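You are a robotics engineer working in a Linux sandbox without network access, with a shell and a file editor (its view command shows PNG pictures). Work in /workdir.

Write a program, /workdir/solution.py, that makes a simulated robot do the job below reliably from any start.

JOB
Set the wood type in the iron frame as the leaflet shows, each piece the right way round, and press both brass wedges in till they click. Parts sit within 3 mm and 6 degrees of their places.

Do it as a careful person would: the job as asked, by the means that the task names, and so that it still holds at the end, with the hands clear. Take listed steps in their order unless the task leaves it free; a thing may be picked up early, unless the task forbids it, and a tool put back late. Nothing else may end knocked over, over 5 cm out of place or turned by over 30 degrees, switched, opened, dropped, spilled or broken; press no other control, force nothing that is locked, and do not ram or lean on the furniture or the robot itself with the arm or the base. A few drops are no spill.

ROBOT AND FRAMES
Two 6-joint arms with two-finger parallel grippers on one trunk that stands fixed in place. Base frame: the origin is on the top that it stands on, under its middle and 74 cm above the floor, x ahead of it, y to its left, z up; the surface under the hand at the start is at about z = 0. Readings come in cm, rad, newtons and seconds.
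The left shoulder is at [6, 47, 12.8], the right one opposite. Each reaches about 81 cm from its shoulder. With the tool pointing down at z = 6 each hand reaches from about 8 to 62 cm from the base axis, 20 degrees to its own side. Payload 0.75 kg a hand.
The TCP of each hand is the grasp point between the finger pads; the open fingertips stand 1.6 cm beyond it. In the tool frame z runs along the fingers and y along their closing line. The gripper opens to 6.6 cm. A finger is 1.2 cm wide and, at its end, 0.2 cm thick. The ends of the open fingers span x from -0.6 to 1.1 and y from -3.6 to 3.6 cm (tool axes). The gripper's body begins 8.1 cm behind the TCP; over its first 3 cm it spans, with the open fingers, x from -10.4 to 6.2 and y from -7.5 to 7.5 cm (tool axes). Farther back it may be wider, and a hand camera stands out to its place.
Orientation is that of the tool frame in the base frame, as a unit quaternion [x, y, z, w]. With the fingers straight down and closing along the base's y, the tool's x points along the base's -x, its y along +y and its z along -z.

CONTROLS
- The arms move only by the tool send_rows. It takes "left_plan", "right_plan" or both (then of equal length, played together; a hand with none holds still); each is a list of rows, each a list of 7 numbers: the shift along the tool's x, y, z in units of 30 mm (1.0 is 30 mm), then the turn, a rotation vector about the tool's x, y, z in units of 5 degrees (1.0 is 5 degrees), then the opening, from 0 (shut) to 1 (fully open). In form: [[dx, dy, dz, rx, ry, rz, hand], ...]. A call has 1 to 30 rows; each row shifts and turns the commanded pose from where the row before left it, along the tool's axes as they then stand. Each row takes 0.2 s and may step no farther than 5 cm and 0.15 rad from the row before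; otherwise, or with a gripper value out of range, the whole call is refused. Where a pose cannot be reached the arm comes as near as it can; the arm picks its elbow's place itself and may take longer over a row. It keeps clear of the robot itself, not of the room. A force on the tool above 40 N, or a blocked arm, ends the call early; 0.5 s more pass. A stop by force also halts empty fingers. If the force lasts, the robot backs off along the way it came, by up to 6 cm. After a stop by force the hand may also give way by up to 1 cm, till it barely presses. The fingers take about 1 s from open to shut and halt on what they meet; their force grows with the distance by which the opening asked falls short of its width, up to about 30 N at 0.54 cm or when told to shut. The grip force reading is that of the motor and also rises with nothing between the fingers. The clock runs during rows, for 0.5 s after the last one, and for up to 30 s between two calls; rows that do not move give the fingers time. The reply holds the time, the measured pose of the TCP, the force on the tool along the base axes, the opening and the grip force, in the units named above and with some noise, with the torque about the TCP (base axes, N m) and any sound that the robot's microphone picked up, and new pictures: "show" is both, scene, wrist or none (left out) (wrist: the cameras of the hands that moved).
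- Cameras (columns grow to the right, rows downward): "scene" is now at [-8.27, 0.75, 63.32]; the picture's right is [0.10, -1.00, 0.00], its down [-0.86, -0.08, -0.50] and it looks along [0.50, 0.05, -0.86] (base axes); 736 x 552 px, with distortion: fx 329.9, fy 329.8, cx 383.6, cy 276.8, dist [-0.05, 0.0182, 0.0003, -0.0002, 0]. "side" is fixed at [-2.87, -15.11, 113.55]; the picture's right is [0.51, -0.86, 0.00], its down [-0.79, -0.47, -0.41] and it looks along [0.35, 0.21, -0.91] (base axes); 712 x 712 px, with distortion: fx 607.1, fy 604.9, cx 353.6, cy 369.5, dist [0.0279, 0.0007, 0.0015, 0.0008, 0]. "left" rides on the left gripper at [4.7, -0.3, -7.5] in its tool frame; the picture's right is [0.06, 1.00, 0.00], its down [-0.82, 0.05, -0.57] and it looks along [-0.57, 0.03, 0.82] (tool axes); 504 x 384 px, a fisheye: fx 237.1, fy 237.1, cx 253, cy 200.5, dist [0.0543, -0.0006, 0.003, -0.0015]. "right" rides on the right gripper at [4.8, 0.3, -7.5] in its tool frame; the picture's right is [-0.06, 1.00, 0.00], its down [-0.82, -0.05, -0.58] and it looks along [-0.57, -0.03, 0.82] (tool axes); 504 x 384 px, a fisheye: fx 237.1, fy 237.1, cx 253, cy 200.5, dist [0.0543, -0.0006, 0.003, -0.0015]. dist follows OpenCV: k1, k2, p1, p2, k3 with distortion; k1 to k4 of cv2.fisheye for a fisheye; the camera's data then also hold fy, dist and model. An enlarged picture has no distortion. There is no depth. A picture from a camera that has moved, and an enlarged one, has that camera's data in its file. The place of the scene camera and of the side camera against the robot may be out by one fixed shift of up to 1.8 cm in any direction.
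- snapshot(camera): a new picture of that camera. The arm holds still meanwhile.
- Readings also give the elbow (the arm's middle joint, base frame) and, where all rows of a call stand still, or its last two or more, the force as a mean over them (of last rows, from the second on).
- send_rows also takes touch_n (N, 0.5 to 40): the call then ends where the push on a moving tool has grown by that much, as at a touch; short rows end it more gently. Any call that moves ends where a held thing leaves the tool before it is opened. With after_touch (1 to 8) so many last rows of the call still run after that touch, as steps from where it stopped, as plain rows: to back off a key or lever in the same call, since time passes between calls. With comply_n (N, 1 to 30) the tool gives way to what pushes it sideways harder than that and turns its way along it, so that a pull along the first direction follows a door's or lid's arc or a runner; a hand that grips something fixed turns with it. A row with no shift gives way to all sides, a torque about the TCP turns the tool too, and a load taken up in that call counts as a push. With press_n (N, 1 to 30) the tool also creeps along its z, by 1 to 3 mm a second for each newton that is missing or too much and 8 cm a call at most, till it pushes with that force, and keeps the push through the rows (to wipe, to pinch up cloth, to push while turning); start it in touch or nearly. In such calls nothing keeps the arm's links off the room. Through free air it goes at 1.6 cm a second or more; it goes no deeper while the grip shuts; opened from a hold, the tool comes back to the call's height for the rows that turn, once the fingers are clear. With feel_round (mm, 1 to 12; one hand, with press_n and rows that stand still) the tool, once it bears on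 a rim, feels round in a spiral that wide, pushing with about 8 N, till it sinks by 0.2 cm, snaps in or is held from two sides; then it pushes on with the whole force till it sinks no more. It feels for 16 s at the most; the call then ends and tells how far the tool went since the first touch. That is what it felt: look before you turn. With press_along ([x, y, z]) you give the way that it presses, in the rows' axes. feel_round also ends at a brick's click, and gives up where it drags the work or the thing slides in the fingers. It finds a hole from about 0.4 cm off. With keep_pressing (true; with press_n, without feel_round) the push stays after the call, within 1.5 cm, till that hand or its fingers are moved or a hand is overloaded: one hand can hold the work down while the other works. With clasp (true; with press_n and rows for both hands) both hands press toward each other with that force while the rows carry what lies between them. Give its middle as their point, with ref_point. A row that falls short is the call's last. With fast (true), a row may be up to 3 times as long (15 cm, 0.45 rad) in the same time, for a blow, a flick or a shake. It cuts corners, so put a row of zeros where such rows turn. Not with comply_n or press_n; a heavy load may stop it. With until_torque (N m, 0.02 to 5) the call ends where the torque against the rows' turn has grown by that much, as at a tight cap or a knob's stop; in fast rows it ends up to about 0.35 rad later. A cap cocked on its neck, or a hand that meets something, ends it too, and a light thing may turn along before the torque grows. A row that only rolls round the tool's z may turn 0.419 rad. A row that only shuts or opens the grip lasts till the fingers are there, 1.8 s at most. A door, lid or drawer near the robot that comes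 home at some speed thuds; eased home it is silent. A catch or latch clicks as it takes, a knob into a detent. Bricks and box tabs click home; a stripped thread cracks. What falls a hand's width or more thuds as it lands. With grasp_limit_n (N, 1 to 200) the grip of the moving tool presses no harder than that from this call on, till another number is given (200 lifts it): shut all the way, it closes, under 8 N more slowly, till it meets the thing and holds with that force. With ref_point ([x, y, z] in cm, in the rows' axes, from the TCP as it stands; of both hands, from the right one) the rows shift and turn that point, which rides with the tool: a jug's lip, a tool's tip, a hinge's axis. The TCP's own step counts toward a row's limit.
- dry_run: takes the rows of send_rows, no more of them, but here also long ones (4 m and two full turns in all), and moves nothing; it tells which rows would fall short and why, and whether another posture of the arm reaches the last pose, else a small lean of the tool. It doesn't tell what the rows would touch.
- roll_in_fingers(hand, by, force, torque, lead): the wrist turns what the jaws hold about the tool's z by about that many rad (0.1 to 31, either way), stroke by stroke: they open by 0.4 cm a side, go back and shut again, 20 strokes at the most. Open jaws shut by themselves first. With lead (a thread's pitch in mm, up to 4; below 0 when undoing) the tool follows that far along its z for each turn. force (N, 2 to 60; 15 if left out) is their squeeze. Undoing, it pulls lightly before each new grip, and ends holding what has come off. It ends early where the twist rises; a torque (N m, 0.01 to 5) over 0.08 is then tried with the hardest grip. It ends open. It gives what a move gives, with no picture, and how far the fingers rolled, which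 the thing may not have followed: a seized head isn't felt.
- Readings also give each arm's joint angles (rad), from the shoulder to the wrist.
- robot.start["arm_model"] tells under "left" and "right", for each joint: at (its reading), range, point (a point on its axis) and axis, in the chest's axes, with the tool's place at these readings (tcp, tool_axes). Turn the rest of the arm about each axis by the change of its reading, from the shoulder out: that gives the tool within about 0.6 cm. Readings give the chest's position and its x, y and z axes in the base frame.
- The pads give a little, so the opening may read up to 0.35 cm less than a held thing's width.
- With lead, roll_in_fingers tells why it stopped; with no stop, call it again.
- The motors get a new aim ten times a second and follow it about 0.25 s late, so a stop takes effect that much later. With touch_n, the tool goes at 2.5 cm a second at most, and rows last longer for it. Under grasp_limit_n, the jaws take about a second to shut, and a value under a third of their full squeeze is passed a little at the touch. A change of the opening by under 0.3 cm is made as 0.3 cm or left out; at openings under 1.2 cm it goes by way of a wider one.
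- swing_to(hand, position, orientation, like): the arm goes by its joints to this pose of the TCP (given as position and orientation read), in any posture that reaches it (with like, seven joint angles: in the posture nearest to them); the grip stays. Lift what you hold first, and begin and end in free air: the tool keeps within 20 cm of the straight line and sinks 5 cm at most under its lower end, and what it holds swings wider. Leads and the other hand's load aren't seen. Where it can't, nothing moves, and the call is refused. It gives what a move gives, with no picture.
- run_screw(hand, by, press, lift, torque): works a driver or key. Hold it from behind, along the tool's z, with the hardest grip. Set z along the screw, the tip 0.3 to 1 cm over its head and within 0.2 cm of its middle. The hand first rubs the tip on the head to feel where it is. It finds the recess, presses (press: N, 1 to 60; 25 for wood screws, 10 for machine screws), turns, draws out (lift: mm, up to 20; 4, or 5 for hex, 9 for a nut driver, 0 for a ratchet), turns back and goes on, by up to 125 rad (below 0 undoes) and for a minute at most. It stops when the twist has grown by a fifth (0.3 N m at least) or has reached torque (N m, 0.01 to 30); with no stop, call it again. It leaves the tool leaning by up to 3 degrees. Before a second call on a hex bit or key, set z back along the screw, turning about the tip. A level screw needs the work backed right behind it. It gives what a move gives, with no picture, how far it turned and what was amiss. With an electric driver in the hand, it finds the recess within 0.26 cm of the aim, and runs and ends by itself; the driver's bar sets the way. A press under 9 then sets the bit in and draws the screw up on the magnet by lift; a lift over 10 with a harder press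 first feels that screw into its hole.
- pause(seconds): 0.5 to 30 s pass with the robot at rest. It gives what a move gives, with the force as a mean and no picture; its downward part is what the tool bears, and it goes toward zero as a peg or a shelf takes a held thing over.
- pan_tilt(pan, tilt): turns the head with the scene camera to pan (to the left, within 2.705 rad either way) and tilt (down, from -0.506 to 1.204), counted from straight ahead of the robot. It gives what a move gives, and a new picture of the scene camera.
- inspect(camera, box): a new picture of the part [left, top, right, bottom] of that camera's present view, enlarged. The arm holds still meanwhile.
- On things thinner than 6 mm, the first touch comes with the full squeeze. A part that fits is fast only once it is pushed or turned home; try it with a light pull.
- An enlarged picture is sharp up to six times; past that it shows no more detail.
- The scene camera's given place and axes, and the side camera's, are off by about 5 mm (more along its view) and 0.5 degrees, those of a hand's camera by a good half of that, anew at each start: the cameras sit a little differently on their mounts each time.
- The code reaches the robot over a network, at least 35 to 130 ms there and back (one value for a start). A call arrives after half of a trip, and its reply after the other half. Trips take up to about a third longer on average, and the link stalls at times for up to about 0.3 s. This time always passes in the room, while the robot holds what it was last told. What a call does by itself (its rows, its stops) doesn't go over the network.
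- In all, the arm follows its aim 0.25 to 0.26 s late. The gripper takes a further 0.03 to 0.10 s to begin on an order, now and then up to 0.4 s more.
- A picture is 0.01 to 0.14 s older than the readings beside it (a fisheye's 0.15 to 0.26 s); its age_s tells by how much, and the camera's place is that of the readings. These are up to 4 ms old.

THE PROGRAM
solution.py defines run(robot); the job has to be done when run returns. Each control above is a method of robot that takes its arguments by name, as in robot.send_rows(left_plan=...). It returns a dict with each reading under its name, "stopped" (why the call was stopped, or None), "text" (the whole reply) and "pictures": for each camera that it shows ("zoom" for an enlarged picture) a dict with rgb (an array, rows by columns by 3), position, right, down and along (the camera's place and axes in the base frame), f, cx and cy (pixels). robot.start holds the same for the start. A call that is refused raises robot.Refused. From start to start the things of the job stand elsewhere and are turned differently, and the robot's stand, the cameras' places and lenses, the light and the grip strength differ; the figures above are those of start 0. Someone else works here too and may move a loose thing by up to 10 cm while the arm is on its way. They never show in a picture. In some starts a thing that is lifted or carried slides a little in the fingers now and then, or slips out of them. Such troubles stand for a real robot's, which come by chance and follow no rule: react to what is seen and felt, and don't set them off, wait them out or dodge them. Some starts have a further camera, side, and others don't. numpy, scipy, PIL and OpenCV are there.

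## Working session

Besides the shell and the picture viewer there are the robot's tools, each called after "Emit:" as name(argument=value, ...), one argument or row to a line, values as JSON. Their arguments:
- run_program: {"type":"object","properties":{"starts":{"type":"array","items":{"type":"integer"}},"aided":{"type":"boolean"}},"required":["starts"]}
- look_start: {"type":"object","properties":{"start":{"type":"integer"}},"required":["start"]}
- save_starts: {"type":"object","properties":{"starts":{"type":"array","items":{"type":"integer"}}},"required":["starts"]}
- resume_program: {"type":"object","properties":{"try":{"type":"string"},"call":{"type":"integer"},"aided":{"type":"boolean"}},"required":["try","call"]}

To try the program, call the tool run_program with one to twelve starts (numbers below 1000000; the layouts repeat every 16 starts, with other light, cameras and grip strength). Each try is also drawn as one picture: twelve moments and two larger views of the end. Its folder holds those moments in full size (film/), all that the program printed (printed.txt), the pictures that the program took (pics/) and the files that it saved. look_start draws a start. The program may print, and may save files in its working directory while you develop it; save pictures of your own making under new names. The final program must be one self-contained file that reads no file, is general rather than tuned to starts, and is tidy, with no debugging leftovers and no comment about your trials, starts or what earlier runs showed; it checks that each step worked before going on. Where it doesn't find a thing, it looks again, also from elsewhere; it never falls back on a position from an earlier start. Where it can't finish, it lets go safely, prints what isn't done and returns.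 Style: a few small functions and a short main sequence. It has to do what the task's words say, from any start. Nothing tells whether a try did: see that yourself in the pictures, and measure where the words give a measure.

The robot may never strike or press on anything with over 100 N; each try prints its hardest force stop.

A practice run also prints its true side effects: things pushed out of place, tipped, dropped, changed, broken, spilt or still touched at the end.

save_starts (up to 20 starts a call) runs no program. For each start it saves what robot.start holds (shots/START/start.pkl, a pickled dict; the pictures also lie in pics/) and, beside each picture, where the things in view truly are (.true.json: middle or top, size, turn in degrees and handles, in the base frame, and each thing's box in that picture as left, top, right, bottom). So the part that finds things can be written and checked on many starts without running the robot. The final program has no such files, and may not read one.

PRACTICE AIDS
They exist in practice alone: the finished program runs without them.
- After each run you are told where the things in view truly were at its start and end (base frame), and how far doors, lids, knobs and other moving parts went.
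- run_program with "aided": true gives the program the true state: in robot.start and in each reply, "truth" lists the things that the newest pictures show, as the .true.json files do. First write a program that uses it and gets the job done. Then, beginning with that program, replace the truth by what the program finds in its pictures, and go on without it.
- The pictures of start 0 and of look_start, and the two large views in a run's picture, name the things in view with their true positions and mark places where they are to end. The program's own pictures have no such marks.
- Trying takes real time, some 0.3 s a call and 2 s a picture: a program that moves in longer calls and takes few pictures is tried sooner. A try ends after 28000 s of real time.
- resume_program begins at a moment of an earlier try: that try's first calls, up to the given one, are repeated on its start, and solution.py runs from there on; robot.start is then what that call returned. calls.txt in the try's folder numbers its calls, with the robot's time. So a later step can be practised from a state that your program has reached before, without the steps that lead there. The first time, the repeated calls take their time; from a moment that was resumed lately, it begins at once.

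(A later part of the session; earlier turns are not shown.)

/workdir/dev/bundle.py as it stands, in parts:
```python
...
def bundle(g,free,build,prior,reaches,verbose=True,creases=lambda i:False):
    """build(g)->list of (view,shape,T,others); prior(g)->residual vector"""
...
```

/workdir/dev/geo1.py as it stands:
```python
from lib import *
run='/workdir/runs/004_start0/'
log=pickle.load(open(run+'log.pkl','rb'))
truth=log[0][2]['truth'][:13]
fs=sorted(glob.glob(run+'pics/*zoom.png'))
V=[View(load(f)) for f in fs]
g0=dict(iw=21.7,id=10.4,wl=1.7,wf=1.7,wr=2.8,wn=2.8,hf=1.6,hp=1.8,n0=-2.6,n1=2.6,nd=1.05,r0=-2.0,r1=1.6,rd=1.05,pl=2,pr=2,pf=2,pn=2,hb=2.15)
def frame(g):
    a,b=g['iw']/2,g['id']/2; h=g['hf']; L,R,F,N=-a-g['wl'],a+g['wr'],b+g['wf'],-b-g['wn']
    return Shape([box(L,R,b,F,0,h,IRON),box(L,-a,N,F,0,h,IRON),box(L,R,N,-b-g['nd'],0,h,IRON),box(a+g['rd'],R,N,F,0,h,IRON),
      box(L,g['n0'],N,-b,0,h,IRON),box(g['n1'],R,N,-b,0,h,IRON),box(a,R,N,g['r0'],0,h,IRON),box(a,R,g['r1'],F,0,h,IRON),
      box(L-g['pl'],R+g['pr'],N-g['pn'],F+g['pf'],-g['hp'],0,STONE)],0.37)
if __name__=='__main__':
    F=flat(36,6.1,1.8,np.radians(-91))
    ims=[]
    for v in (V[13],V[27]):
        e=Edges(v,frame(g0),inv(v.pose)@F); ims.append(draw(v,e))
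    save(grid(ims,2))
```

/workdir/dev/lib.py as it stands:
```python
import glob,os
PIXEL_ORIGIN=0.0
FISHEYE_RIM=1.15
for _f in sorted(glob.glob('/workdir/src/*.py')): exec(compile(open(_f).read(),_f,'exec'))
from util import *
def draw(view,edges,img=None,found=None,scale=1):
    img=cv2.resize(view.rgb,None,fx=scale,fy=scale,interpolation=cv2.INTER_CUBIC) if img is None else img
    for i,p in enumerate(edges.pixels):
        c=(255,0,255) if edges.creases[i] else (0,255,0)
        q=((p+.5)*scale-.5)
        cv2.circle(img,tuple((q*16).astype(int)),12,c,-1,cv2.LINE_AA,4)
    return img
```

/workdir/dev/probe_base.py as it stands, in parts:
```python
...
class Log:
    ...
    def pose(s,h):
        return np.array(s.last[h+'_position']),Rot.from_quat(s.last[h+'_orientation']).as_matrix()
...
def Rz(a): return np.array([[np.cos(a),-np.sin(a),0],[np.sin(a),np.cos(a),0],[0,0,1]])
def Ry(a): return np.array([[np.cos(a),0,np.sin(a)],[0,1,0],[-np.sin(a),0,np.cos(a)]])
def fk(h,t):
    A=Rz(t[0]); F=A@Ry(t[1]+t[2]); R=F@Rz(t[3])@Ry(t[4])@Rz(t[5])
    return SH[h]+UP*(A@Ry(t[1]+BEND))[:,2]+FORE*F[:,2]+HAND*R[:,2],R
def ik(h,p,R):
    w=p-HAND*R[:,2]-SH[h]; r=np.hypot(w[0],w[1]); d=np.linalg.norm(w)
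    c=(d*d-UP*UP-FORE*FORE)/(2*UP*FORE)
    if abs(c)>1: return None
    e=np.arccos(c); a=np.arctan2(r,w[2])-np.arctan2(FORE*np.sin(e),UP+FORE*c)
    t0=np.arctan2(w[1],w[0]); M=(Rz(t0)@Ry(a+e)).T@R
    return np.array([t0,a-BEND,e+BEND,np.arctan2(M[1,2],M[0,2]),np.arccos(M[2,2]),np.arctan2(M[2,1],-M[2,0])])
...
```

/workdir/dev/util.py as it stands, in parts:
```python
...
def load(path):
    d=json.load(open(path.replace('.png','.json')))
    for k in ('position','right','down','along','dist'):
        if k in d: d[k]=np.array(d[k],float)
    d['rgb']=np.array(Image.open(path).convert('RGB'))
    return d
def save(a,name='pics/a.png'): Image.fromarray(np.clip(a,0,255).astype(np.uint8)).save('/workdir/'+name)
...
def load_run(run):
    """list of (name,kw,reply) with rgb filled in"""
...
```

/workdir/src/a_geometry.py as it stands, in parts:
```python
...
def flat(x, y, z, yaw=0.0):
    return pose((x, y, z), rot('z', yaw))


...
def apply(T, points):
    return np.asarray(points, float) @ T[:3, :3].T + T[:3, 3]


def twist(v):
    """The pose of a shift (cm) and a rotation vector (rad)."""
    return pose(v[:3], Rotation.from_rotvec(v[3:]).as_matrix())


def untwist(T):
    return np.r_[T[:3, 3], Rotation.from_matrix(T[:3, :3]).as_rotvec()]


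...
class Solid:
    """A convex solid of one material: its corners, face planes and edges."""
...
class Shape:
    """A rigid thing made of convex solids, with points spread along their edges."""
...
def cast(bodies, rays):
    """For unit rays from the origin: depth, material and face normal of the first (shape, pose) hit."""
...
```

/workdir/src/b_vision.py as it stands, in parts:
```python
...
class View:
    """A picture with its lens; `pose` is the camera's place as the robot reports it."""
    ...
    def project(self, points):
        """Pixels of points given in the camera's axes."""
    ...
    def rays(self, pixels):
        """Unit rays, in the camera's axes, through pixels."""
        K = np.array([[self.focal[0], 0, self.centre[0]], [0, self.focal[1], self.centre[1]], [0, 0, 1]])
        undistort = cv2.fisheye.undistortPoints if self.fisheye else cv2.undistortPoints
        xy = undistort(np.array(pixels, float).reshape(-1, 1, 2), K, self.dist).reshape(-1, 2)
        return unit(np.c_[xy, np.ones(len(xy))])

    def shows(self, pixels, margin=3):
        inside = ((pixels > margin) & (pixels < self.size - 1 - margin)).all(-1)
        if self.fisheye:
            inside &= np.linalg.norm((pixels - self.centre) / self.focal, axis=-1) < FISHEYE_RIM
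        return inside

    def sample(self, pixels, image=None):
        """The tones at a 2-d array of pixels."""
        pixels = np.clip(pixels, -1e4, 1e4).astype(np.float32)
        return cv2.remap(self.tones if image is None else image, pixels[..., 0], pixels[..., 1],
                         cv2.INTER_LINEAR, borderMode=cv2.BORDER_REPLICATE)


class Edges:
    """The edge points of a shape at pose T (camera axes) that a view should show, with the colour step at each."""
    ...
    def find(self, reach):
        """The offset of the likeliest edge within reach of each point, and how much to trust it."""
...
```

View /workdir/pics/a.png

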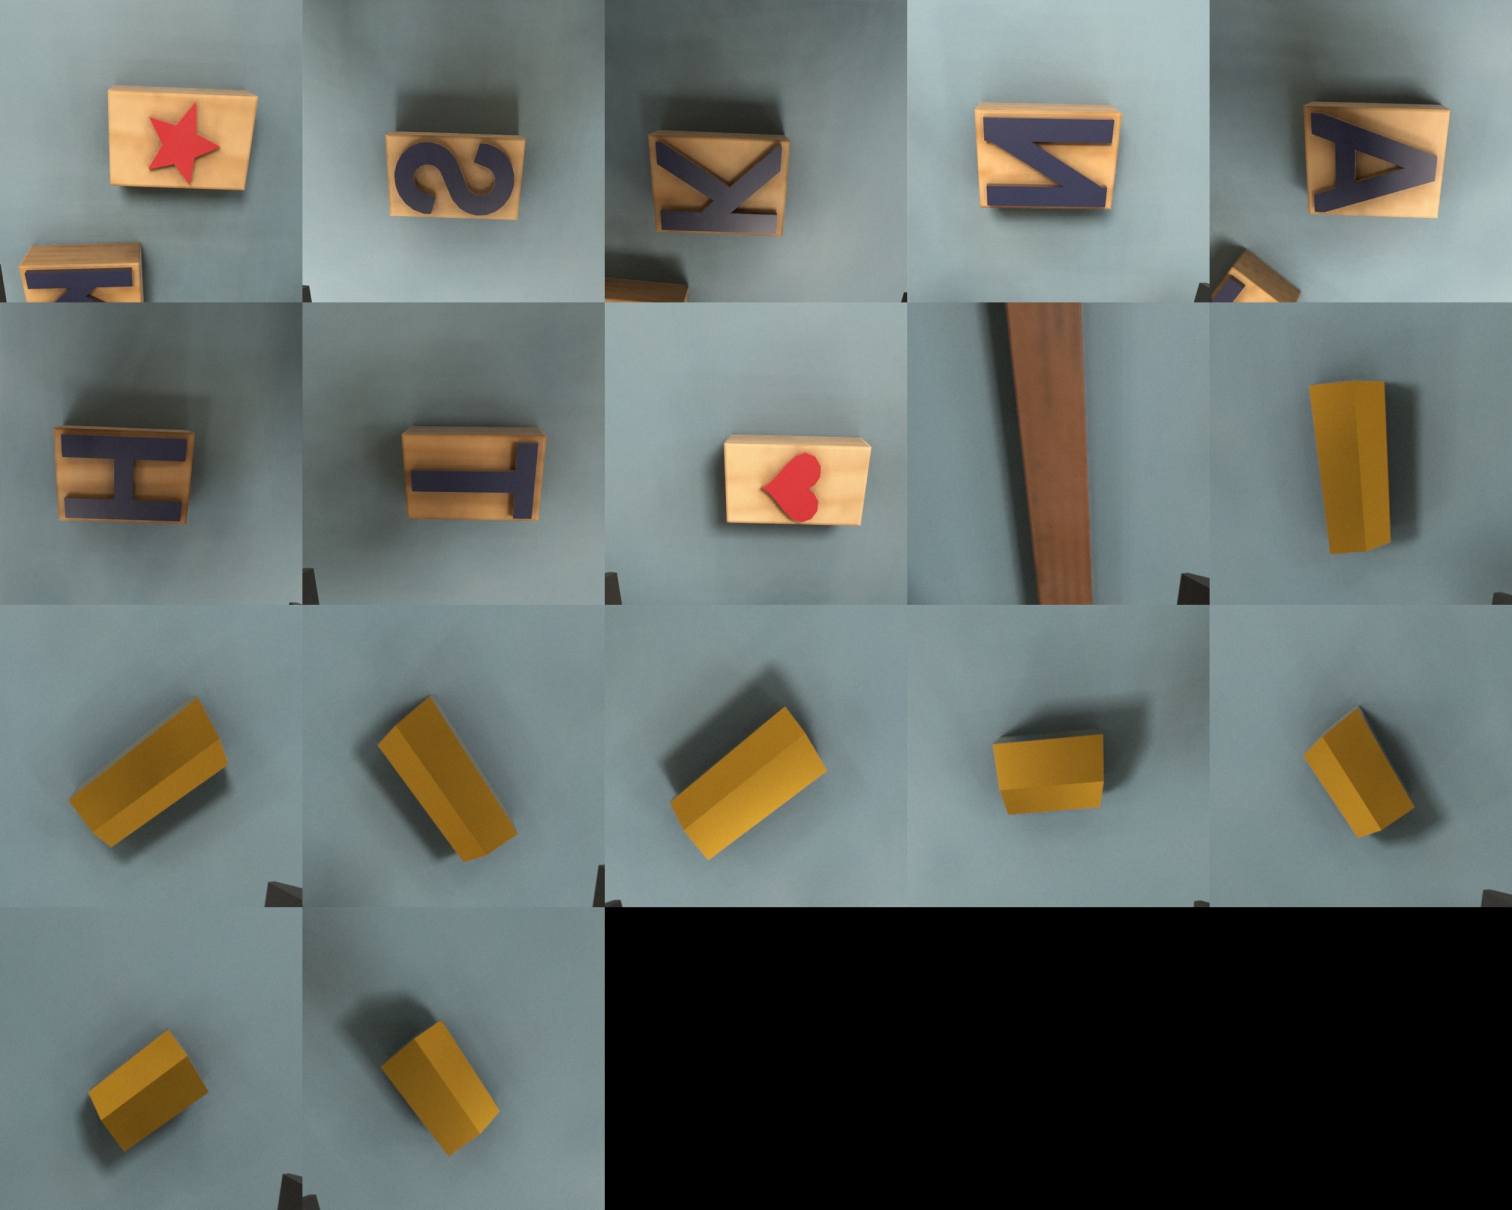

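View /workdir/pics/b.png

```text
The path /workdir/pics/b.png does not exist. Please provide a valid path.
```

```bash
cd /workdir && cat >> src/b_vision.py <<'E'

    def scores(self, poses, blur):
        """For each pose of the shape, how well the blurred picture slopes across its edges."""
        image = cv2.GaussianBlur(self.view.tones, (0, 0), blur)
        pick = slice(None, None, 1 + len(self.points) // 250)
        pixels = self.view.project(np.einsum('kij,nj->kni', poses[:, :3, :3], self.points[pick]) + poses[:, None, :3, 3])
        half = self.normals[pick] * blur
        step = self.view.sample(pixels + half, image) - self.view.sample(pixels - half, image)
        step = np.clip(np.einsum('knc,nc->kn', step, self.steps[pick]), -0.1, 0.35)
        return (step * self.view.shows(pixels)).mean(1)


class Fit:
    """A shape's pose in the camera's axes, refined from T on its edges.

    `spread` is how far the pose may be off T (cm and rad, in the shape's axes); `share` is the part of the
    edge points that were found where the pose puts them."""

    def __init__(self, view, shape, T, spread, others=(), reaches=(10, 6, 4, 2, 2)):
        prior, start = np.diag(1 / np.asarray(spread, float) ** 2), T
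        self.share, self.count, self.information = 0.0, 0, np.zeros((6, 6))
        for reach in reaches:
            edges = Edges(view, shape, T, others, creases=reach <= 4)
            if len(edges.points) < 12:
                self.share, self.count = 0.0, 0
                break
            offsets, trust = edges.find(reach)
            trust = trust * np.where(edges.creases, 0.4, 1.0)
            J = np.column_stack([((view.project(apply(T @ twist(d), edges.points)) - edges.pixels)
                                  * edges.normals).sum(1) for d in np.eye(6) * 1e-4]) / 1e-4
            so_far, step = untwist(inv(start) @ T), np.zeros(6)
            for scale in np.geomspace(reach, max(0.7, reach / 5), 8):
                weights = trust / (1 + ((J @ step - offsets) / scale) ** 2) ** 2
                self.information = J.T @ (J * weights[:, None])
                step = np.linalg.solve(self.information + prior, J.T @ (weights * offsets) - prior @ so_far)
            T = T @ twist(step)
            found = (np.abs(J @ step - offsets) < 1.0) & (trust > 0.2)
            self.count = int(found[~edges.creases].sum())
            self.share = self.count / max(1, (~edges.creases).sum())
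        self.pose = T


def search(view, shape, T, angle, spread, others=(), tries=3):
    """Fit a shape when the camera may point up to `angle` (rad) off."""
    edges = Edges(view, shape, T, others)
    if len(edges.points) < 12:
        return Fit(view, shape, T, spread, others, reaches=())
    blur = max(2.0, angle * view.focal[0] / 12)
    grid = np.linspace(-angle, angle, 17)
    turns = np.array(list(product(grid, grid, np.linspace(-angle, angle, 5) * 0.5)))
    poses = np.tile(np.eye(4), (len(turns), 1, 1))
    poses[:, :3, :3] = Rotation.from_rotvec(turns).as_matrix()
    poses = poses @ T
    scores, fits = edges.scores(poses, blur), []
    for _ in range(tries):
        best = scores.argmax()
        fits.append(Fit(view, shape, poses[best], spread, others, reaches=(int(4 * blur), 8, 6, 4, 2, 2)))
        if fits[-1].share > 0.75:
            break
        scores[np.abs(turns - turns[best]).max(1) < angle / 3] = -1
    return max(fits, key=lambda fit: fit.count)
E
cd dev; python - <<'E'
from lib import *
log=load_run('/workdir/runs/005_start0')
ims=[d['pictures']['zoom']['rgb'] for n,kw,d in log if n=='inspect' and kw['tag']=='finger']
fs=[d['pictures']['left']['rgb'] for n,kw,d in log if n=='snapshot' and kw['tag']['tag']=='finger' and 'left' in d['pictures']]
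print([(log[i-1][2]['left_width'],log[i-1][2]['right_width']) for i,(n,kw,d) in enumerate(log) if n=='snapshot' and kw['tag']['tag']=='finger'])
o=grid([fs[0],fs[2],fs[4],ims[0],ims[2],ims[4]],3,1).astype(float)
save(255*(o/255)**0.6,'pics/b.png')
E
```

```text
[(6.6, 6.6), (4.99, 6.6), (3.29, 6.6), (1.61, 6.6), (0.0, 6.6), (6.6, 6.6), (6.6, 4.99), (6.6, 3.29), (6.6, 1.71), (6.6, 0.0)]
```

View /workdir/pics/b.png

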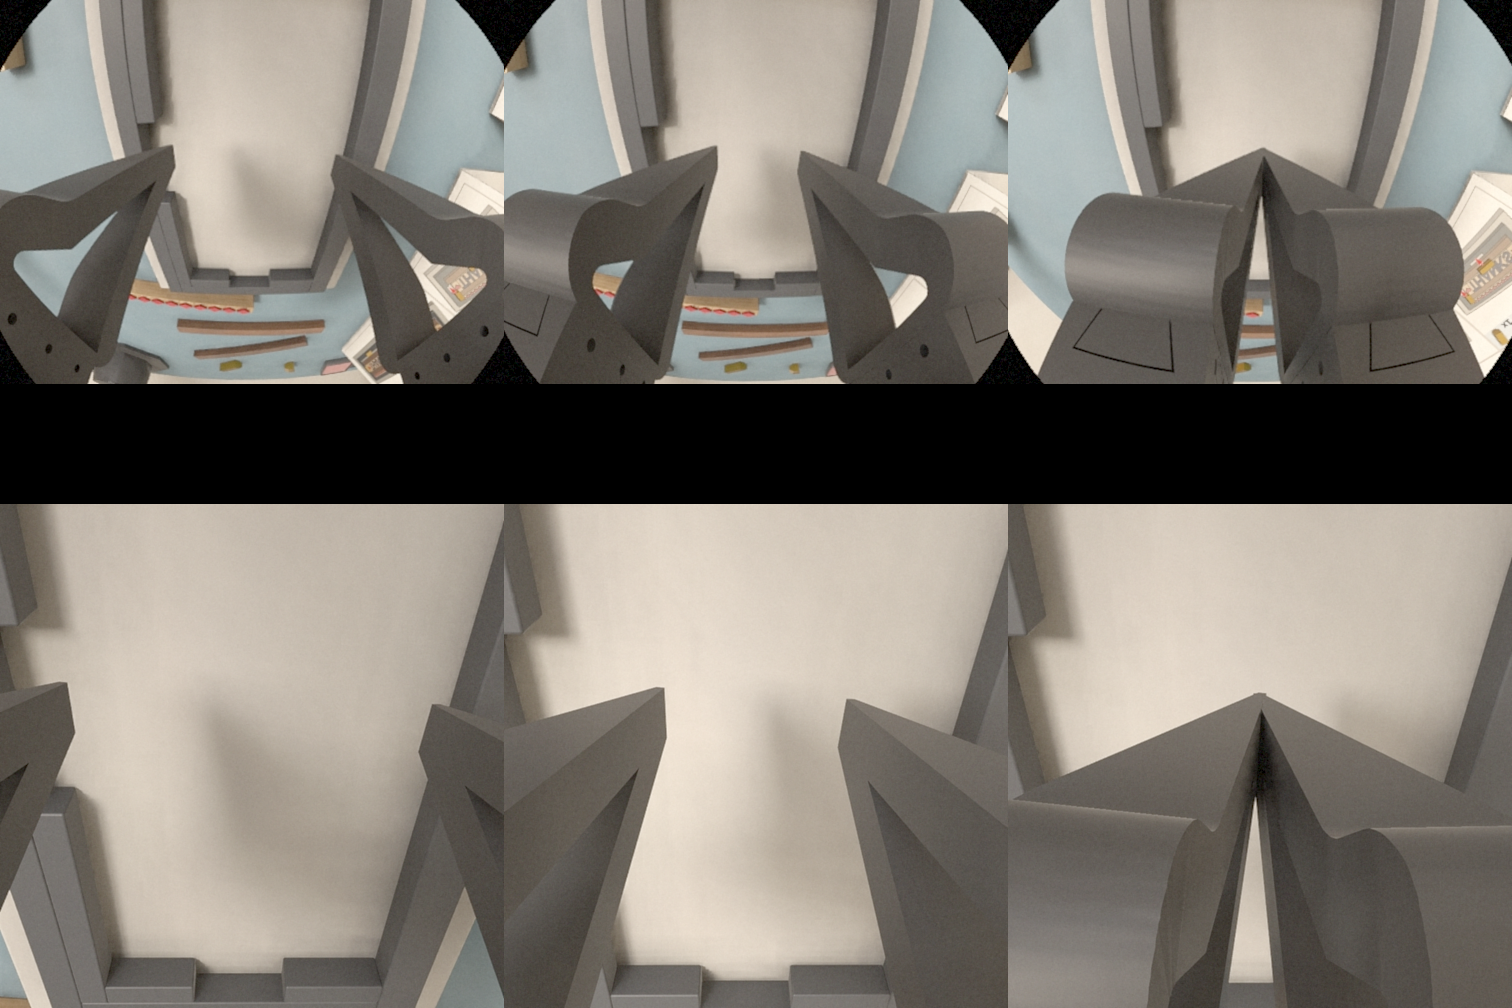

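```bash
cd /workdir/dev; cat > fing1.py <<'E'
from lib import *
def tool(d,h): return pose(d[h+'_position'],Rotation.from_quat(d[h+'_orientation']).as_matrix())
D=[]
for run in ('005_start0','005_start16'):
    log=load_run('/workdir/runs/'+run)
    for i,(n,kw,d) in enumerate(log):
        if n=='snapshot' and kw['tag']['tag']=='finger':
            h=kw['camera']; r=log[i-1][2]
            D.append((run,h,r[h+'_width'],View(d['pictures'][h]),View(log[i+1][2]['pictures']['zoom']),tool(r,h)))
if __name__=='__main__':
    for run,h,w,v,z,T in D[::5]:
        M=inv(T)@v.pose; print(run,h,M[:3,3].round(2),M[:3,:3].T.round(3).tolist(),v.focal,v.centre,v.dist)
    def tri(obs):
        # obs: (view,T,width,side,pixel)
        def res(p):
            return np.concatenate([v.project(apply(inv(v.pose)@T,[p[0],s*(p[1]+w/2),p[2]]))-px for v,T,w,s,px in obs])
        r=least_squares(res,[0,0,0]); return r.x.round(2),np.abs(r.fun).max().round(1)
    Z=lambda k,s,px:(D[k][4],D[k][5],D[k][2],s,px)
    F=lambda k,s,px:(D[k][3],D[k][5],D[k][2],s,px)
    print('L tip +x',tri([Z(0,-1,(67,179)),Z(2,-1,(160,184))]),'R',tri([Z(0,1,(433,200)),Z(2,1,(343,195))]))
    print('L tip -x',tri([Z(0,-1,(75,228)),Z(2,-1,(162,234))]),'R',tri([Z(0,1,(419,247)),Z(2,1,(334,242))]))
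    print('hole apex',tri([Z(0,-1,(28,259)),Z(2,-1,(134,264))]),'R',tri([Z(0,1,(466,283)),Z(2,1,(365,278))]))
    print('L root',tri([F(0,-1,(101,364)),F(2,-1,(155,368))]),'R',tri([F(0,1,(399,369)),F(2,1,(346,368))]))
    print('L hump',tri([F(0,-1,(45,195)),F(2,-1,(112,198))]))
    print('L holes',tri([F(0,-1,(12,318)),F(2,-1,(87,344))]))
E
python fing1.py
```

```text
005_start0 left [ 4.74 -0.24 -7.54] [[0.06, 0.998, -0.002], [-0.817, 0.048, -0.575], [-0.574, 0.036, 0.818]] [237.1 237.1] [253.  200.5] [ 0.0543 -0.0006  0.003  -0.0015]
005_start0 right [ 4.79  0.28 -7.47] [[-0.06, 0.998, 0.002], [-0.817, -0.048, -0.574], [-0.573, -0.036, 0.819]] [237.1 237.1] [253.  200.5] [ 0.0543 -0.0006  0.003  -0.0015]
005_start16 left [ 4.8  -0.3  -7.53] [[0.06, 0.998, -0.0], [-0.817, 0.049, -0.574], [-0.573, 0.034, 0.819]] [237.1 237.1] [253.  200.5] [ 0.0543 -0.0006  0.003  -0.0015]
005_start16 right [ 4.73  0.33 -7.49] [[-0.06, 0.998, 0.002], [-0.817, -0.048, -0.575], [-0.574, -0.036, 0.818]] [237.1 237.1] [253.  200.5] [ 0.0543 -0.0006  0.003  -0.0015]
L tip +x (array([ 1.1 , -0.05,  1.29]), np.float64(0.1)) R (array([1.19, 0.07, 1.05]), np.float64(0.0))
L tip -x (array([ 0.09, -0.04,  1.32]), np.float64(0.9)) R (array([0.23, 0.06, 1.05]), np.float64(0.2))
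hole apex (array([ 0.46,  0.15, -0.5 ]), np.float64(0.0)) R (array([ 0.52,  0.27, -0.66]), np.float64(0.0))
L root (array([-2.32,  0.92, -5.96]), np.float64(3.4)) R (array([-1.77,  1.  , -6.05]), np.float64(5.0))
L hump (array([ 2.45,  0.99, -4.42]), np.float64(0.4))
L holes (array([ 1.42,  0.83, -6.62]), np.float64(0.3))
```

```bash
cd /workdir/dev; cat > fing2.py <<'E'
from fing1 import *
from bundle import bundle
NOM={}
for h,s in (('left',1),('right',-1)):
    A=np.array([[s*0.06,0.998,0],[-0.817,s*0.049,-0.574],[-0.573,s*0.035,0.819]]).T
    NOM[h]=pose([4.77,-s*0.29,-7.5],Rotation.from_matrix(A).as_matrix())
g=dict(tw=1.05,y0=0.,tt=0.15,bx0=-1.2,bx1=0.8,by0=0.2,by1=1.5)
ZT=1.4; XT=0.55; H=3.0
def fingers(g,w):
    S=[]
    for s in (-1,1):
        c=[(XT+x,s*(w/2+y),ZT) for x in (-g['tw']/2,g['tw']/2) for y in (g['y0'],g['y0']+g['tt'])]
        c+=[(XT+x,s*(w/2+y),ZT-H) for x in (g['bx0'],g['bx1']) for y in (g['by0'],g['by1'])]
        S.append(Solid(c,IRON))
    sh=Shape(S,0.0731)
    k=sh.points[:,2]>ZT-H+0.3; sh.points=sh.points[k]; sh.tangents=sh.tangents[k]
    return sh
use=[i for i,d in enumerate(D) if d[2]>1]
keys=sorted({(d[0],d[1]) for d in D})
for k in keys:
    for j in range(6): g[k+(j,)]=0.
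for i in use: g[('w',i)]=D[i][2]
def build(g):
    out=[]
    for i in use:
        run,h,w,v,z,T=D[i]
        M=twist(np.array([g[(run,h,j)] for j in range(6)]))@NOM[h]
        out.append((z,fingers(g,g[('w',i)]),inv(M),()))
    return out
def prior(g):
    return np.array([g[k+(j,)]/(0.3 if j<3 else 0.006) for k in keys for j in range(6)]+[(g[('w',i)]-D[i][2])/(0.03 if D[i][2]<6.5 else 0.002) for i in use])*2
cams=[k+(j,) for k in keys for j in range(3)]
bundle(g,cams,build,prior,[40,30,20])
bundle(g,list(g),build,prior,[20,14,10,6,4,3,2,2])
print({k:round(float(v),3) for k,v in g.items() if isinstance(k,str)})
for k in keys: print(k,np.round([g[k+(j,)] for j in range(6)],3))
print([(D[i][2],round(g[('w',i)],3)) for i in use])
it=build(g)
save(grid([draw(it[k][0],Edges(*it[k])) for k in (0,2,4,8,11,15)],3))
E
python fing2.py
```

```text
40 2815 med 1.726 inl 0.36
30 2859 med 1.209 inl 0.46
20 2855 med 1.04 inl 0.48
20 2855 med 0.125 inl 0.91
14 2930 med 0.101 inl 0.92
10 2946 med 0.092 inl 0.92
6 2945 med 0.091 inl 0.93
4 2945 med 0.09 inl 0.93
3 2945 med 0.089 inl 0.93
2 2945 med 0.089 inl 0.93
2 2945 med 0.088 inl 0.93
{'tw': 0.998, 'y0': -0.011, 'tt': 0.159, 'bx0': -1.625, 'bx1': 1.069, 'by0': 0.3, 'by1': 1.516}
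('005_start0', 'left') [-0.171 -0.021  0.222 -0.001 -0.001 -0.002]
('005_start0', 'right') [ 0.233  0.187 -0.228  0.001  0.002 -0.002]
('005_start16', 'left') [ 0.004  0.181 -0.517 -0.004 -0.001 -0.002]
('005_start16', 'right') [ 0.514 -0.309 -0.394 -0.001  0.     0.007]
[(6.6, np.float64(6.6)), (4.99, np.float64(5.001)), (3.29, np.float64(3.302)), (1.61, np.float64(1.603)), (6.6, np.float64(6.6)), (4.99, np.float64(5.004)), (3.29, np.float64(3.31)), (1.71, np.float64(1.714)), (6.6, np.float64(6.6)), (5.0, np.float64(5.002)), (3.3, np.float64(3.302)), (1.6, np.float64(1.602)), (6.6, np.float64(6.6)), (5.0, np.float64(4.998)), (3.3, np.float64(3.297)), (1.7, np.float64(1.697))]
```

View /workdir/pics/a.png

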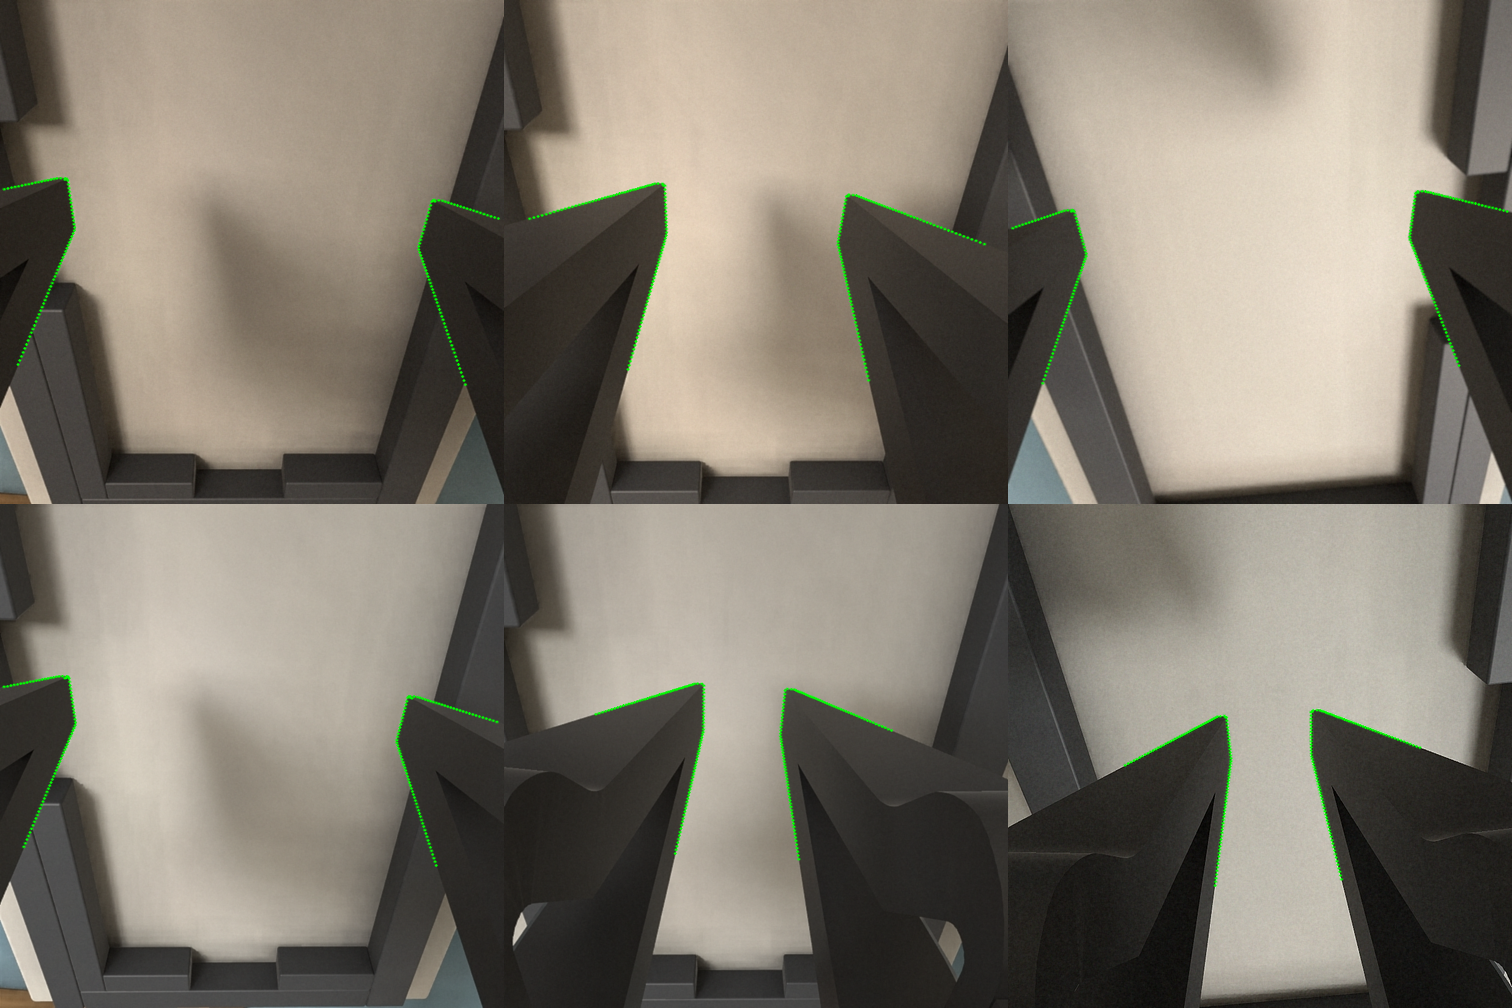

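```bash
cd /workdir/dev; cat > arm1.py <<'E'
from lib import *
from geo1 import frame,g0
import time
def tool(d,h): return pose(d[h+'_position'],Rotation.from_quat(d[h+'_orientation']).as_matrix())
G=dict(g0,iw=21.6,id=10.5,wl=1.55,wf=1.6,wr=2.2,wn=2.2,hf=1.4,hp=2.0,n0=-2.6,n1=2.6,nd=1.03,r0=-1.97,r1=1.55,rd=1.03,pl=2.35,pr=1.76,pf=1.8,pn=1.8)
FR=frame(G); F=flat(35.35,5.06,2.0,-np.pi/2)
NOM={}
for h,s in (('left',1),('right',-1)):
    A=np.array([[s*0.06,0.998,0],[-0.817,s*0.049,-0.574],[-0.573,s*0.035,0.819]]).T
    NOM[h]=pose([4.77,-s*0.29,-7.5],Rotation.from_matrix(A).as_matrix())
MO={('005_start0','left'):[-0.171,-0.021,0.222],('005_start0','right'):[0.233,0.187,-0.228],('005_start16','left'):[0.004,0.181,-0.517],('005_start16','right'):[0.514,-0.309,-0.394]}
def occl(w):
    S=[]
    for s in (-1,1):
        ring=lambda x0,x1,y0,y1,z:[(x,s*(w/2+y),z) for x in (x0,x1) for y in (y0,y1)]
        S.append(Solid(ring(-.62,.62,-.1,.3,.05)+ring(-3.6,2.1,.65,4.0,-8),UNKNOWN))
        S.append(Solid(ring(-1,2.2,.85,4.4,-5.0)+ring(-3.6,2.6,.65,9,-8.5),UNKNOWN))
    return Shape(S,5)
if __name__=='__main__':
    out=[];ims=[]
    for run in ('005_start0','005_start16'):
        log=load_run('/workdir/runs/'+run)
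        for i,(n,kw,d) in enumerate(log):
            if n=='snapshot' and kw['tag']['tag'] in('frame','finger'):
                h=kw['camera']; r=log[i-1][2]; v=View(d['pictures'][h])
                M=pose(MO[run,h])@NOM[h]
                o=[(occl(r[h+'_width']),inv(M)@pose([.55,0,1.4]))]
                t0=time.time()
                f=search(v,FR,inv(v.pose)@F,0.14,[3,3,3,.2,.2,.2],o)
                true=F@inv(f.pose)@inv(M)@pose([0.05,0,-.2]); read=v.pose@inv(NOM[h])
                e=untwist(inv(read)@true)
                print(run[4:],h[0],read[:3,3].round(0),'%.2f %4d'%(f.share,f.count),(true[:3,3]-read[:3,3]).round(2),np.degrees(read[:3,:3]@e[3:]).round(1),'%.2f'%(time.time()-t0)) if len(out)%3==0 else None
                out.append(dict(run=run,h=h,read=read,true=true,share=f.share,count=f.count,q=r[h+'_joint angles'],cmd=kw['tag']['cmd'],file=d['pictures'][h]['file'],T=f.pose,o=o[0][1],w=r[h+'_width'],info=f.information))
                if len(out) in (1,2,28,30,32,40):
                    img=v.rgb.copy(); px=np.stack(np.meshgrid(np.arange(504),np.arange(384)),-1).reshape(-1,2)
                    m=cast(o,v.rays(px))[1].reshape(384,504)==UNKNOWN; img[m,0]+=50
                    ims.append(draw(v,Edges(v,FR,f.pose,o,creases=True),img))
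    pickle.dump(out,open('arm1.pkl','wb')); save(grid(ims,3))
    print(np.sort([o['share'] for o in out]).round(2)[:20])
E
python arm1.py
```

```text
start0 l [31. 32. 13.] 0.98  219 [0.77 0.17 0.05] [-2.9 -0.8 -3.6] 0.15
start0 l [26. 15. 19.] 0.82  797 [-0.25 -0.88 -0.11] [-3.  -1.6 -1.7] 0.19
start0 l [31. 19. 12.] 0.88  525 [-0.25 -0.73 -0.3 ] [-2.7 -1.5 -2. ] 0.17
start0 l [24. 29. 20.] 0.75  275 [-7.24 -0.41  2.8 ] [ 0.7 -7.6  0.5] 0.18
start0 l [30. 23. 12.] 0.93  561 [-0.18 -0.62 -0.3 ] [-2.6 -1.8 -1.9] 0.17
start0 l [25. 18. 12.] 0.90  591 [-0.52 -0.78 -0.06] [-2.4 -1.1 -2.4] 0.20
start0 l [26. 15. 12.] 0.83  698 [-0.35 -0.78 -0.46] [-3.2 -1.2 -2. ] 0.18
start0 l [26. 15. 15.] 0.76  649 [-0.26 -0.91 -0.12] [-2.7 -1.4 -1.6] 0.18
start0 l [27. 27. 17.] 0.91  569 [-0.39 -0.9  -0.27] [-2.4 -0.5 -2.6] 0.18
start0 l [35.  7.  8.] 0.92  398 [-0.32 -0.77 -0.16] [-2.5 -1.4 -2.1] 0.22
start0 l [35.  7.  8.] 0.55  131 [-0.42 -0.32  0.7 ] [-1.1  1.  -1. ] 0.27
start0 r [ 26. -19.  15.] 0.90  557 [ 0.2 -0.3  0.4] [-0.6  1.3 -2.1] 0.18
start0 r [ 22. -10.  21.] 0.68  494 [1.5  2.51 2.75] [-0.9  5.5 -2. ] 0.33
start0 r [22. -9. 14.] 0.77  458 [ 0.6  -0.86  0.99] [ 1.4  3.2 -0.8] 0.16
start0 r [ 32. -17.  16.] 0.79  558 [ 0.14 -0.19  0.31] [-0.9  1.9 -1.8] 0.18
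start0 r [ 25. -12.  16.] 0.90  739 [ 0.51 -0.28  0.61] [-0.   1.5 -2.2] 0.17
start0 r [ 35. -14.  17.] 0.90  421 [ 0.28 -0.06  0.35] [-0.7  1.1 -2.1] 0.17
start0 r [ 24. -22.  19.] 0.65  381 [ 0.91 -1.37  0.59] [ 1.5  3.1 -0.7] 0.31
start0 r [ 22. -18.  19.] 0.73  526 [ 0.47 -0.44  0.47] [-0.2  1.6 -2. ] 0.30
start0 r [ 32. -11.  16.] 0.80  639 [ 0.18 -0.24  0.21] [ 0.   0.7 -2.2] 0.16
start0 r [35.  3.  7.] 0.89  329 [ 0.16 -0.22  0.41] [-0.2  1.3 -2. ] 0.11
start0 r [35.  3.  7.] 0.81  170 [ 0.28 -0.18  0.39] [-0.3  1.8 -2.1] 0.12
start16 l [28. 28. 15.] 0.94  816 [ 0.06 -0.55  0.17] [-1.8 -2.5 -1.6] 0.16
start16 l [31. 11. 18.] 0.89  596 [-0.05 -0.56 -0.24] [-2.5 -1.7 -1.4] 0.17
start16 l [36. 25. 19.] 0.81  436 [ 0.42 -1.58  0.12] [ 0.8  0.2 -3.7] 0.13
start16 l [33. 28. 21.] 0.80  394 [ 0.87 -2.26  0.66] [ 2.6  0.1 -3.7] 0.16
start16 l [23. 29. 13.] 0.82  553 [-0.32 -0.53  0.28] [-1.7 -3.  -1.5] 0.17
start16 l [33. 28. 15.] 0.91  704 [-0.1  -0.42 -0.04] [-1.7 -3.6 -1.2] 0.15
start16 l [37. 26. 15.] 0.90  678 [-0.19 -0.54  0.03] [-1.8 -2.9 -1.9] 0.16
start16 l [31. 10. 16.] 0.92  466 [-0.28 -0.85 -0.25] [-2.7 -0.8 -1.9] 0.13
start16 l [35.  7. 13.] 0.83  442 [-0.19 -1.   -0.19] [-2.6 -1.4 -2. ] 0.14
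start16 l [35.  7.  7.] 0.73  191 [-0.21 -0.74 -0.13] [-2.7 -1.3 -2.1] 0.19
start16 l [35.  7. 12.] 0.86  451 [-0.2  -0.97 -0.2 ] [-2.6 -1.3 -2. ] 0.14
start16 r [35. -7. 18.] 0.87  691 [ 0.33 -0.27  0.19] [-0.1  1.5 -2.5] 0.16
start16 r [ 37. -13.  19.] 0.87  734 [ 0.21 -0.29  0.13] [-0.1  1.6 -2.4] 0.17
start16 r [33. -5. 18.] 0.72  547 [0.66 0.55 0.37] [-0.   1.8 -2.8] 0.32
start16 r [ 25. -16.  14.] 0.97  365 [ 0.45 -0.4   0.41] [ 0.1  1.6 -2.3] 0.15
start16 r [ 24. -13.  14.] 0.95  515 [ 0.28 -0.21  0.45] [-0.4  0.8 -2.1] 0.16
start16 r [ 30. -20.  14.] 0.95  223 [ 0.24 -0.12  0.38] [-1.4  0.8 -2.5] 0.11
start16 r [24. -1. 16.] 0.92  616 [ 0.49 -0.17  0.6 ] [-1.2  0.7 -2.6] 0.17
start16 r [ 28. -17.  12.] 0.87  313 [-0.54  0.09  0.23] [-1.2 -1.4 -3.9] 0.14
start16 r [35.  3.  7.] 0.97  396 [ 0.25 -0.16  0.33] [-0.3  1.2 -2.6] 0.18
start16 r [35.  3.  7.] 0.94  230 [ 0.28 -0.2   0.33] [-0.3  1.6 -2.5] 0.15
[0.55 0.64 0.65 0.66 0.68 0.68 0.68 0.7  0.71 0.71 0.72 0.72 0.72 0.73
 0.73 0.74 0.74 0.75 0.75 0.75]
```

View /workdir/pics/a.png

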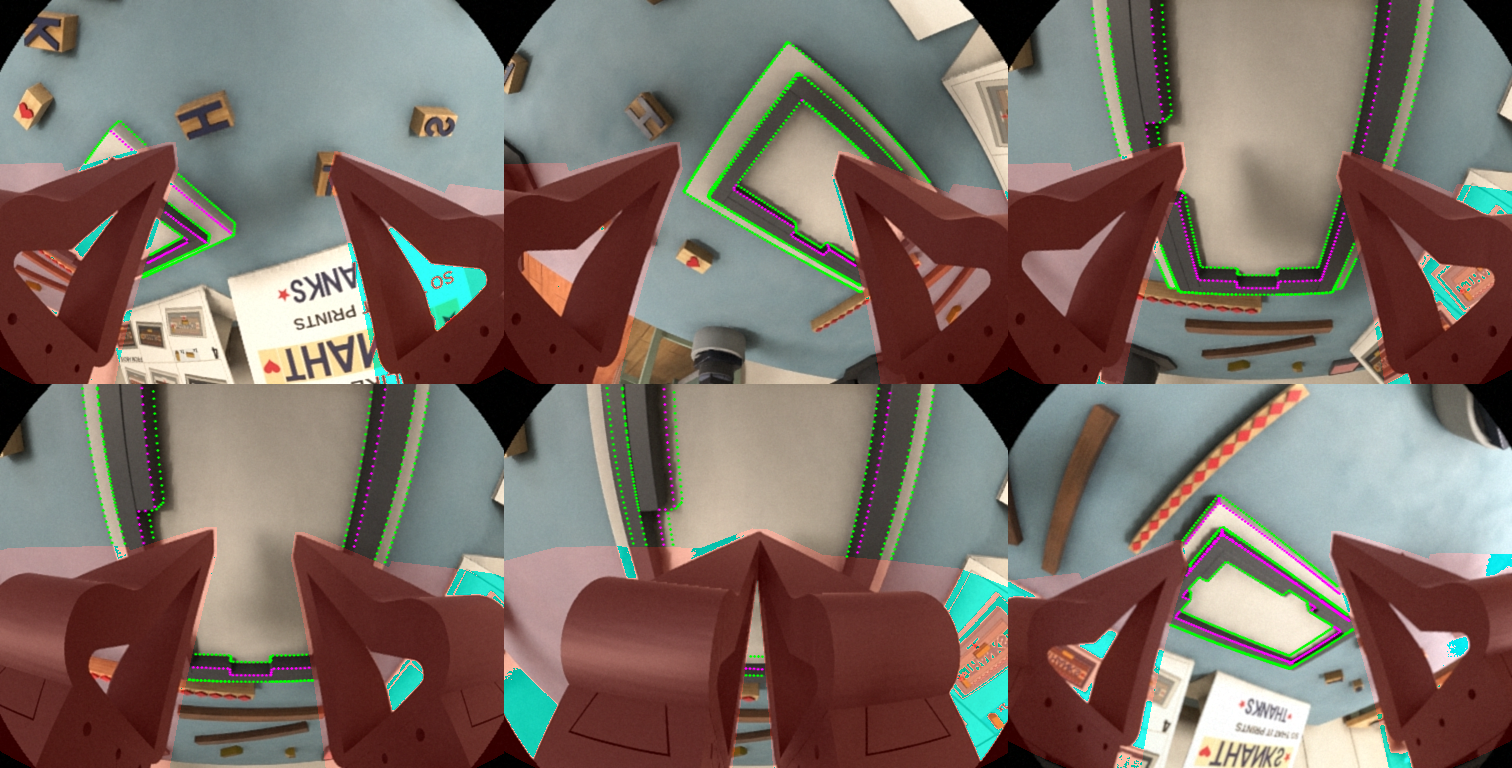

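```bash
cd /workdir/dev; cat > arm2.py <<'E'
from arm1 import *
import probe_base as pb
O=pickle.load(open('arm1.pkl','rb'))
def levers(t):
    """gravity lever arms about shoulder, elbow, forearm roll, wrist pitch"""
    A=pb.Rz(t[0]); Fm=A@pb.Ry(t[1]+t[2]); W=Fm@pb.Rz(t[3]); R=W@pb.Ry(t[4])@pb.Rz(t[5])
    e=pb.UP*(A@pb.Ry(t[1]+pb.BEND))[:,2]; w=e+30*Fm[:,2]; c=w+8*R[:,2]
    g=np.array([0,0,-1.])
    tq=lambda p,o,ax:np.cross(p-o,g)@ax
    return np.array([0,(tq(c,0,A[:,1])*1+tq((e+w)/2,0,A[:,1])*0.8+tq(e/2,0,A[:,1])*.8)/100,(tq(c,e,A[:,1])+tq((e+w)/2,e,A[:,1])*.8)/40,tq(c,w,Fm[:,2])/8,tq(c,w,W[:,1])/8,0])
def model(h,read,x):
    t=pb.ik(h,read[:3,3],read[:3,:3])
    p,R=pb.fk(h,t+x[:6]+x[6:12]*levers(t))
    return twist(x[12:18])@pose(p,R)@twist(x[18:24])
def fitmodel(obs,sig,loss='cauchy'):
    def res(x):
        r=[]
        for o in obs:
            M=pose(MO[o['run'],o['h']])@NOM[o['h']]
            T=inv(model(o['h'],o['read'],x)@pose([-.05,0,.2])@M)@F
            d=untwist(inv(o['T'])@T)
            C=np.linalg.inv(o['info']*0.1+1e-3*np.eye(6)); 
            # add kinematic noise at the tool
            X=inv(F)@o['true']; Ad=np.zeros((6,6)); Ad[:3,:3]=Ad[3:,3:]=X[:3,:3]; Ad[:3,3:]=np.cross(X[:3,3],X[:3,:3].T).T
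            C=C+Ad@np.diag([.05]*3+[.003]*3)**2@Ad.T
            r.append(np.linalg.solve(np.linalg.cholesky(C),d))
        return np.r_[np.concatenate(r),x/sig]
    r=least_squares(res,np.zeros(24),loss=loss,f_scale=2,x_scale=sig); return r.x,r.fun[:-24].reshape(-1,6)
SIG=np.r_[[.05]*6,[.03]*6,[.3]*3,[.004]*3,[.1]*3,[.004]*3]
if __name__=='__main__':
  np.set_printoptions(linewidth=200,suppress=True)
  for key in MO:
    obs=[o for o in O if (o['run'],o['h'])==key]
    x,r=fitmodel([o for o in obs if o['share']>.78],SIG)
    for it in range(2):
      for o in obs:
        M=pose(MO[key])@NOM[key[1]]; T=inv(model(o['h'],o['read'],x)@pose([-.05,0,.2])@M)@F
        v=View(load(o['file'])); f=Fit(v,FR,T,[.5,.5,.5,.03,.03,.03],[(occl(o['w']),o['o'])],reaches=(4,3,2,2))
        o.update(T=f.pose,info=f.information,share=f.share,true=F@inv(f.pose)@inv(M)@pose([0.05,0,-.2]))
      x,r=fitmodel(obs,SIG)
    print(key,'off',np.degrees(x[:6]).round(2),'sag',np.degrees(x[6:12]).round(2),'base',x[12:15].round(2),np.degrees(x[15:18]).round(2),'hand',x[18:21].round(2),np.degrees(x[21:]).round(2))
    E=[]
    for o in obs:
        P=model(o['h'],o['read'],x); E.append(np.r_[o['true'][:3,3]-P[:3,3],np.degrees(P[:3,:3]@untwist(inv(P)@o['true'])[3:])]); o['pred']=P
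    E=np.array(E); print('  rms',np.sqrt((E**2).mean(0)).round(2),'med',np.median(np.abs(E),0).round(2),'share',np.round(np.percentile([o['share'] for o in obs],[0,10,50]),2),'chi',np.sqrt((r**2).mean()).round(2))
  pickle.dump(O,open('arm2.pkl','wb'))
E
time python arm2.py
```

```text
('005_start0', 'left') off [ 0.05  0.08  0.02 -0.34 -3.2   2.32] sag [-0.    0.01  0.23  0.17  0.17 -0.  ] base [-0.89  0.14 -0.06] [ 0.2  -0.04  0.16] hand [-0.14  0.07 -0.02] [ 0.05 -0.29  0.01]
  rms [0.43 0.19 0.17 0.31 0.99 0.4 ] med [0.05 0.04 0.04 0.07 0.21 0.05] share [0.71 0.77 0.88] chi 0.62
('005_start0', 'right') off [-0.05 -0.62  0.07 -0.21  0.85  2.05] sag [-0.    0.    0.17  0.09 -0.06 -0.  ] base [0.1  0.08 0.42] [-0.09  0.97  0.05] hand [-0.04  0.03 -0.08] [-0.19 -0.3   0.01]
  rms [0.21 0.14 0.27 0.4  0.74 0.28] med [0.07 0.07 0.07 0.2  0.35 0.08] share [0.65 0.69 0.83] chi 0.6
('005_start16', 'left') off [ 0.   -0.2   0.52 -0.28 -3.35  2.22] sag [ 0.    0.13  0.   -0.01 -0.01  0.  ] base [-0.76  0.08 -0.09] [ 0.16 -0.09  0.16] hand [-0.14  0.07 -0.04] [-0.03 -0.29  0.01]
  rms [0.43 0.21 0.18 0.5  0.97 0.4 ] med [0.08 0.03 0.04 0.08 0.3  0.05] share [0.7  0.76 0.86] chi 0.65
('005_start16', 'right') off [-0.03 -0.68  0.25 -0.27  1.06  2.56] sag [-0.    0.06 -0.21  0.05 -0.08 -0.  ] base [0.16 0.04 0.32] [-0.06  1.06  0.07] hand [-0.08  0.03 -0.06] [-0.14 -0.32  0.01]
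  rms [0.15 0.1  0.14 0.26 0.49 0.26] med [0.05 0.05 0.04 0.13 0.22 0.08] share [0.75 0.77 0.9 ] chi 0.54
real	1m3.142s
user	1m2.702s
sys	0m0.237s
```

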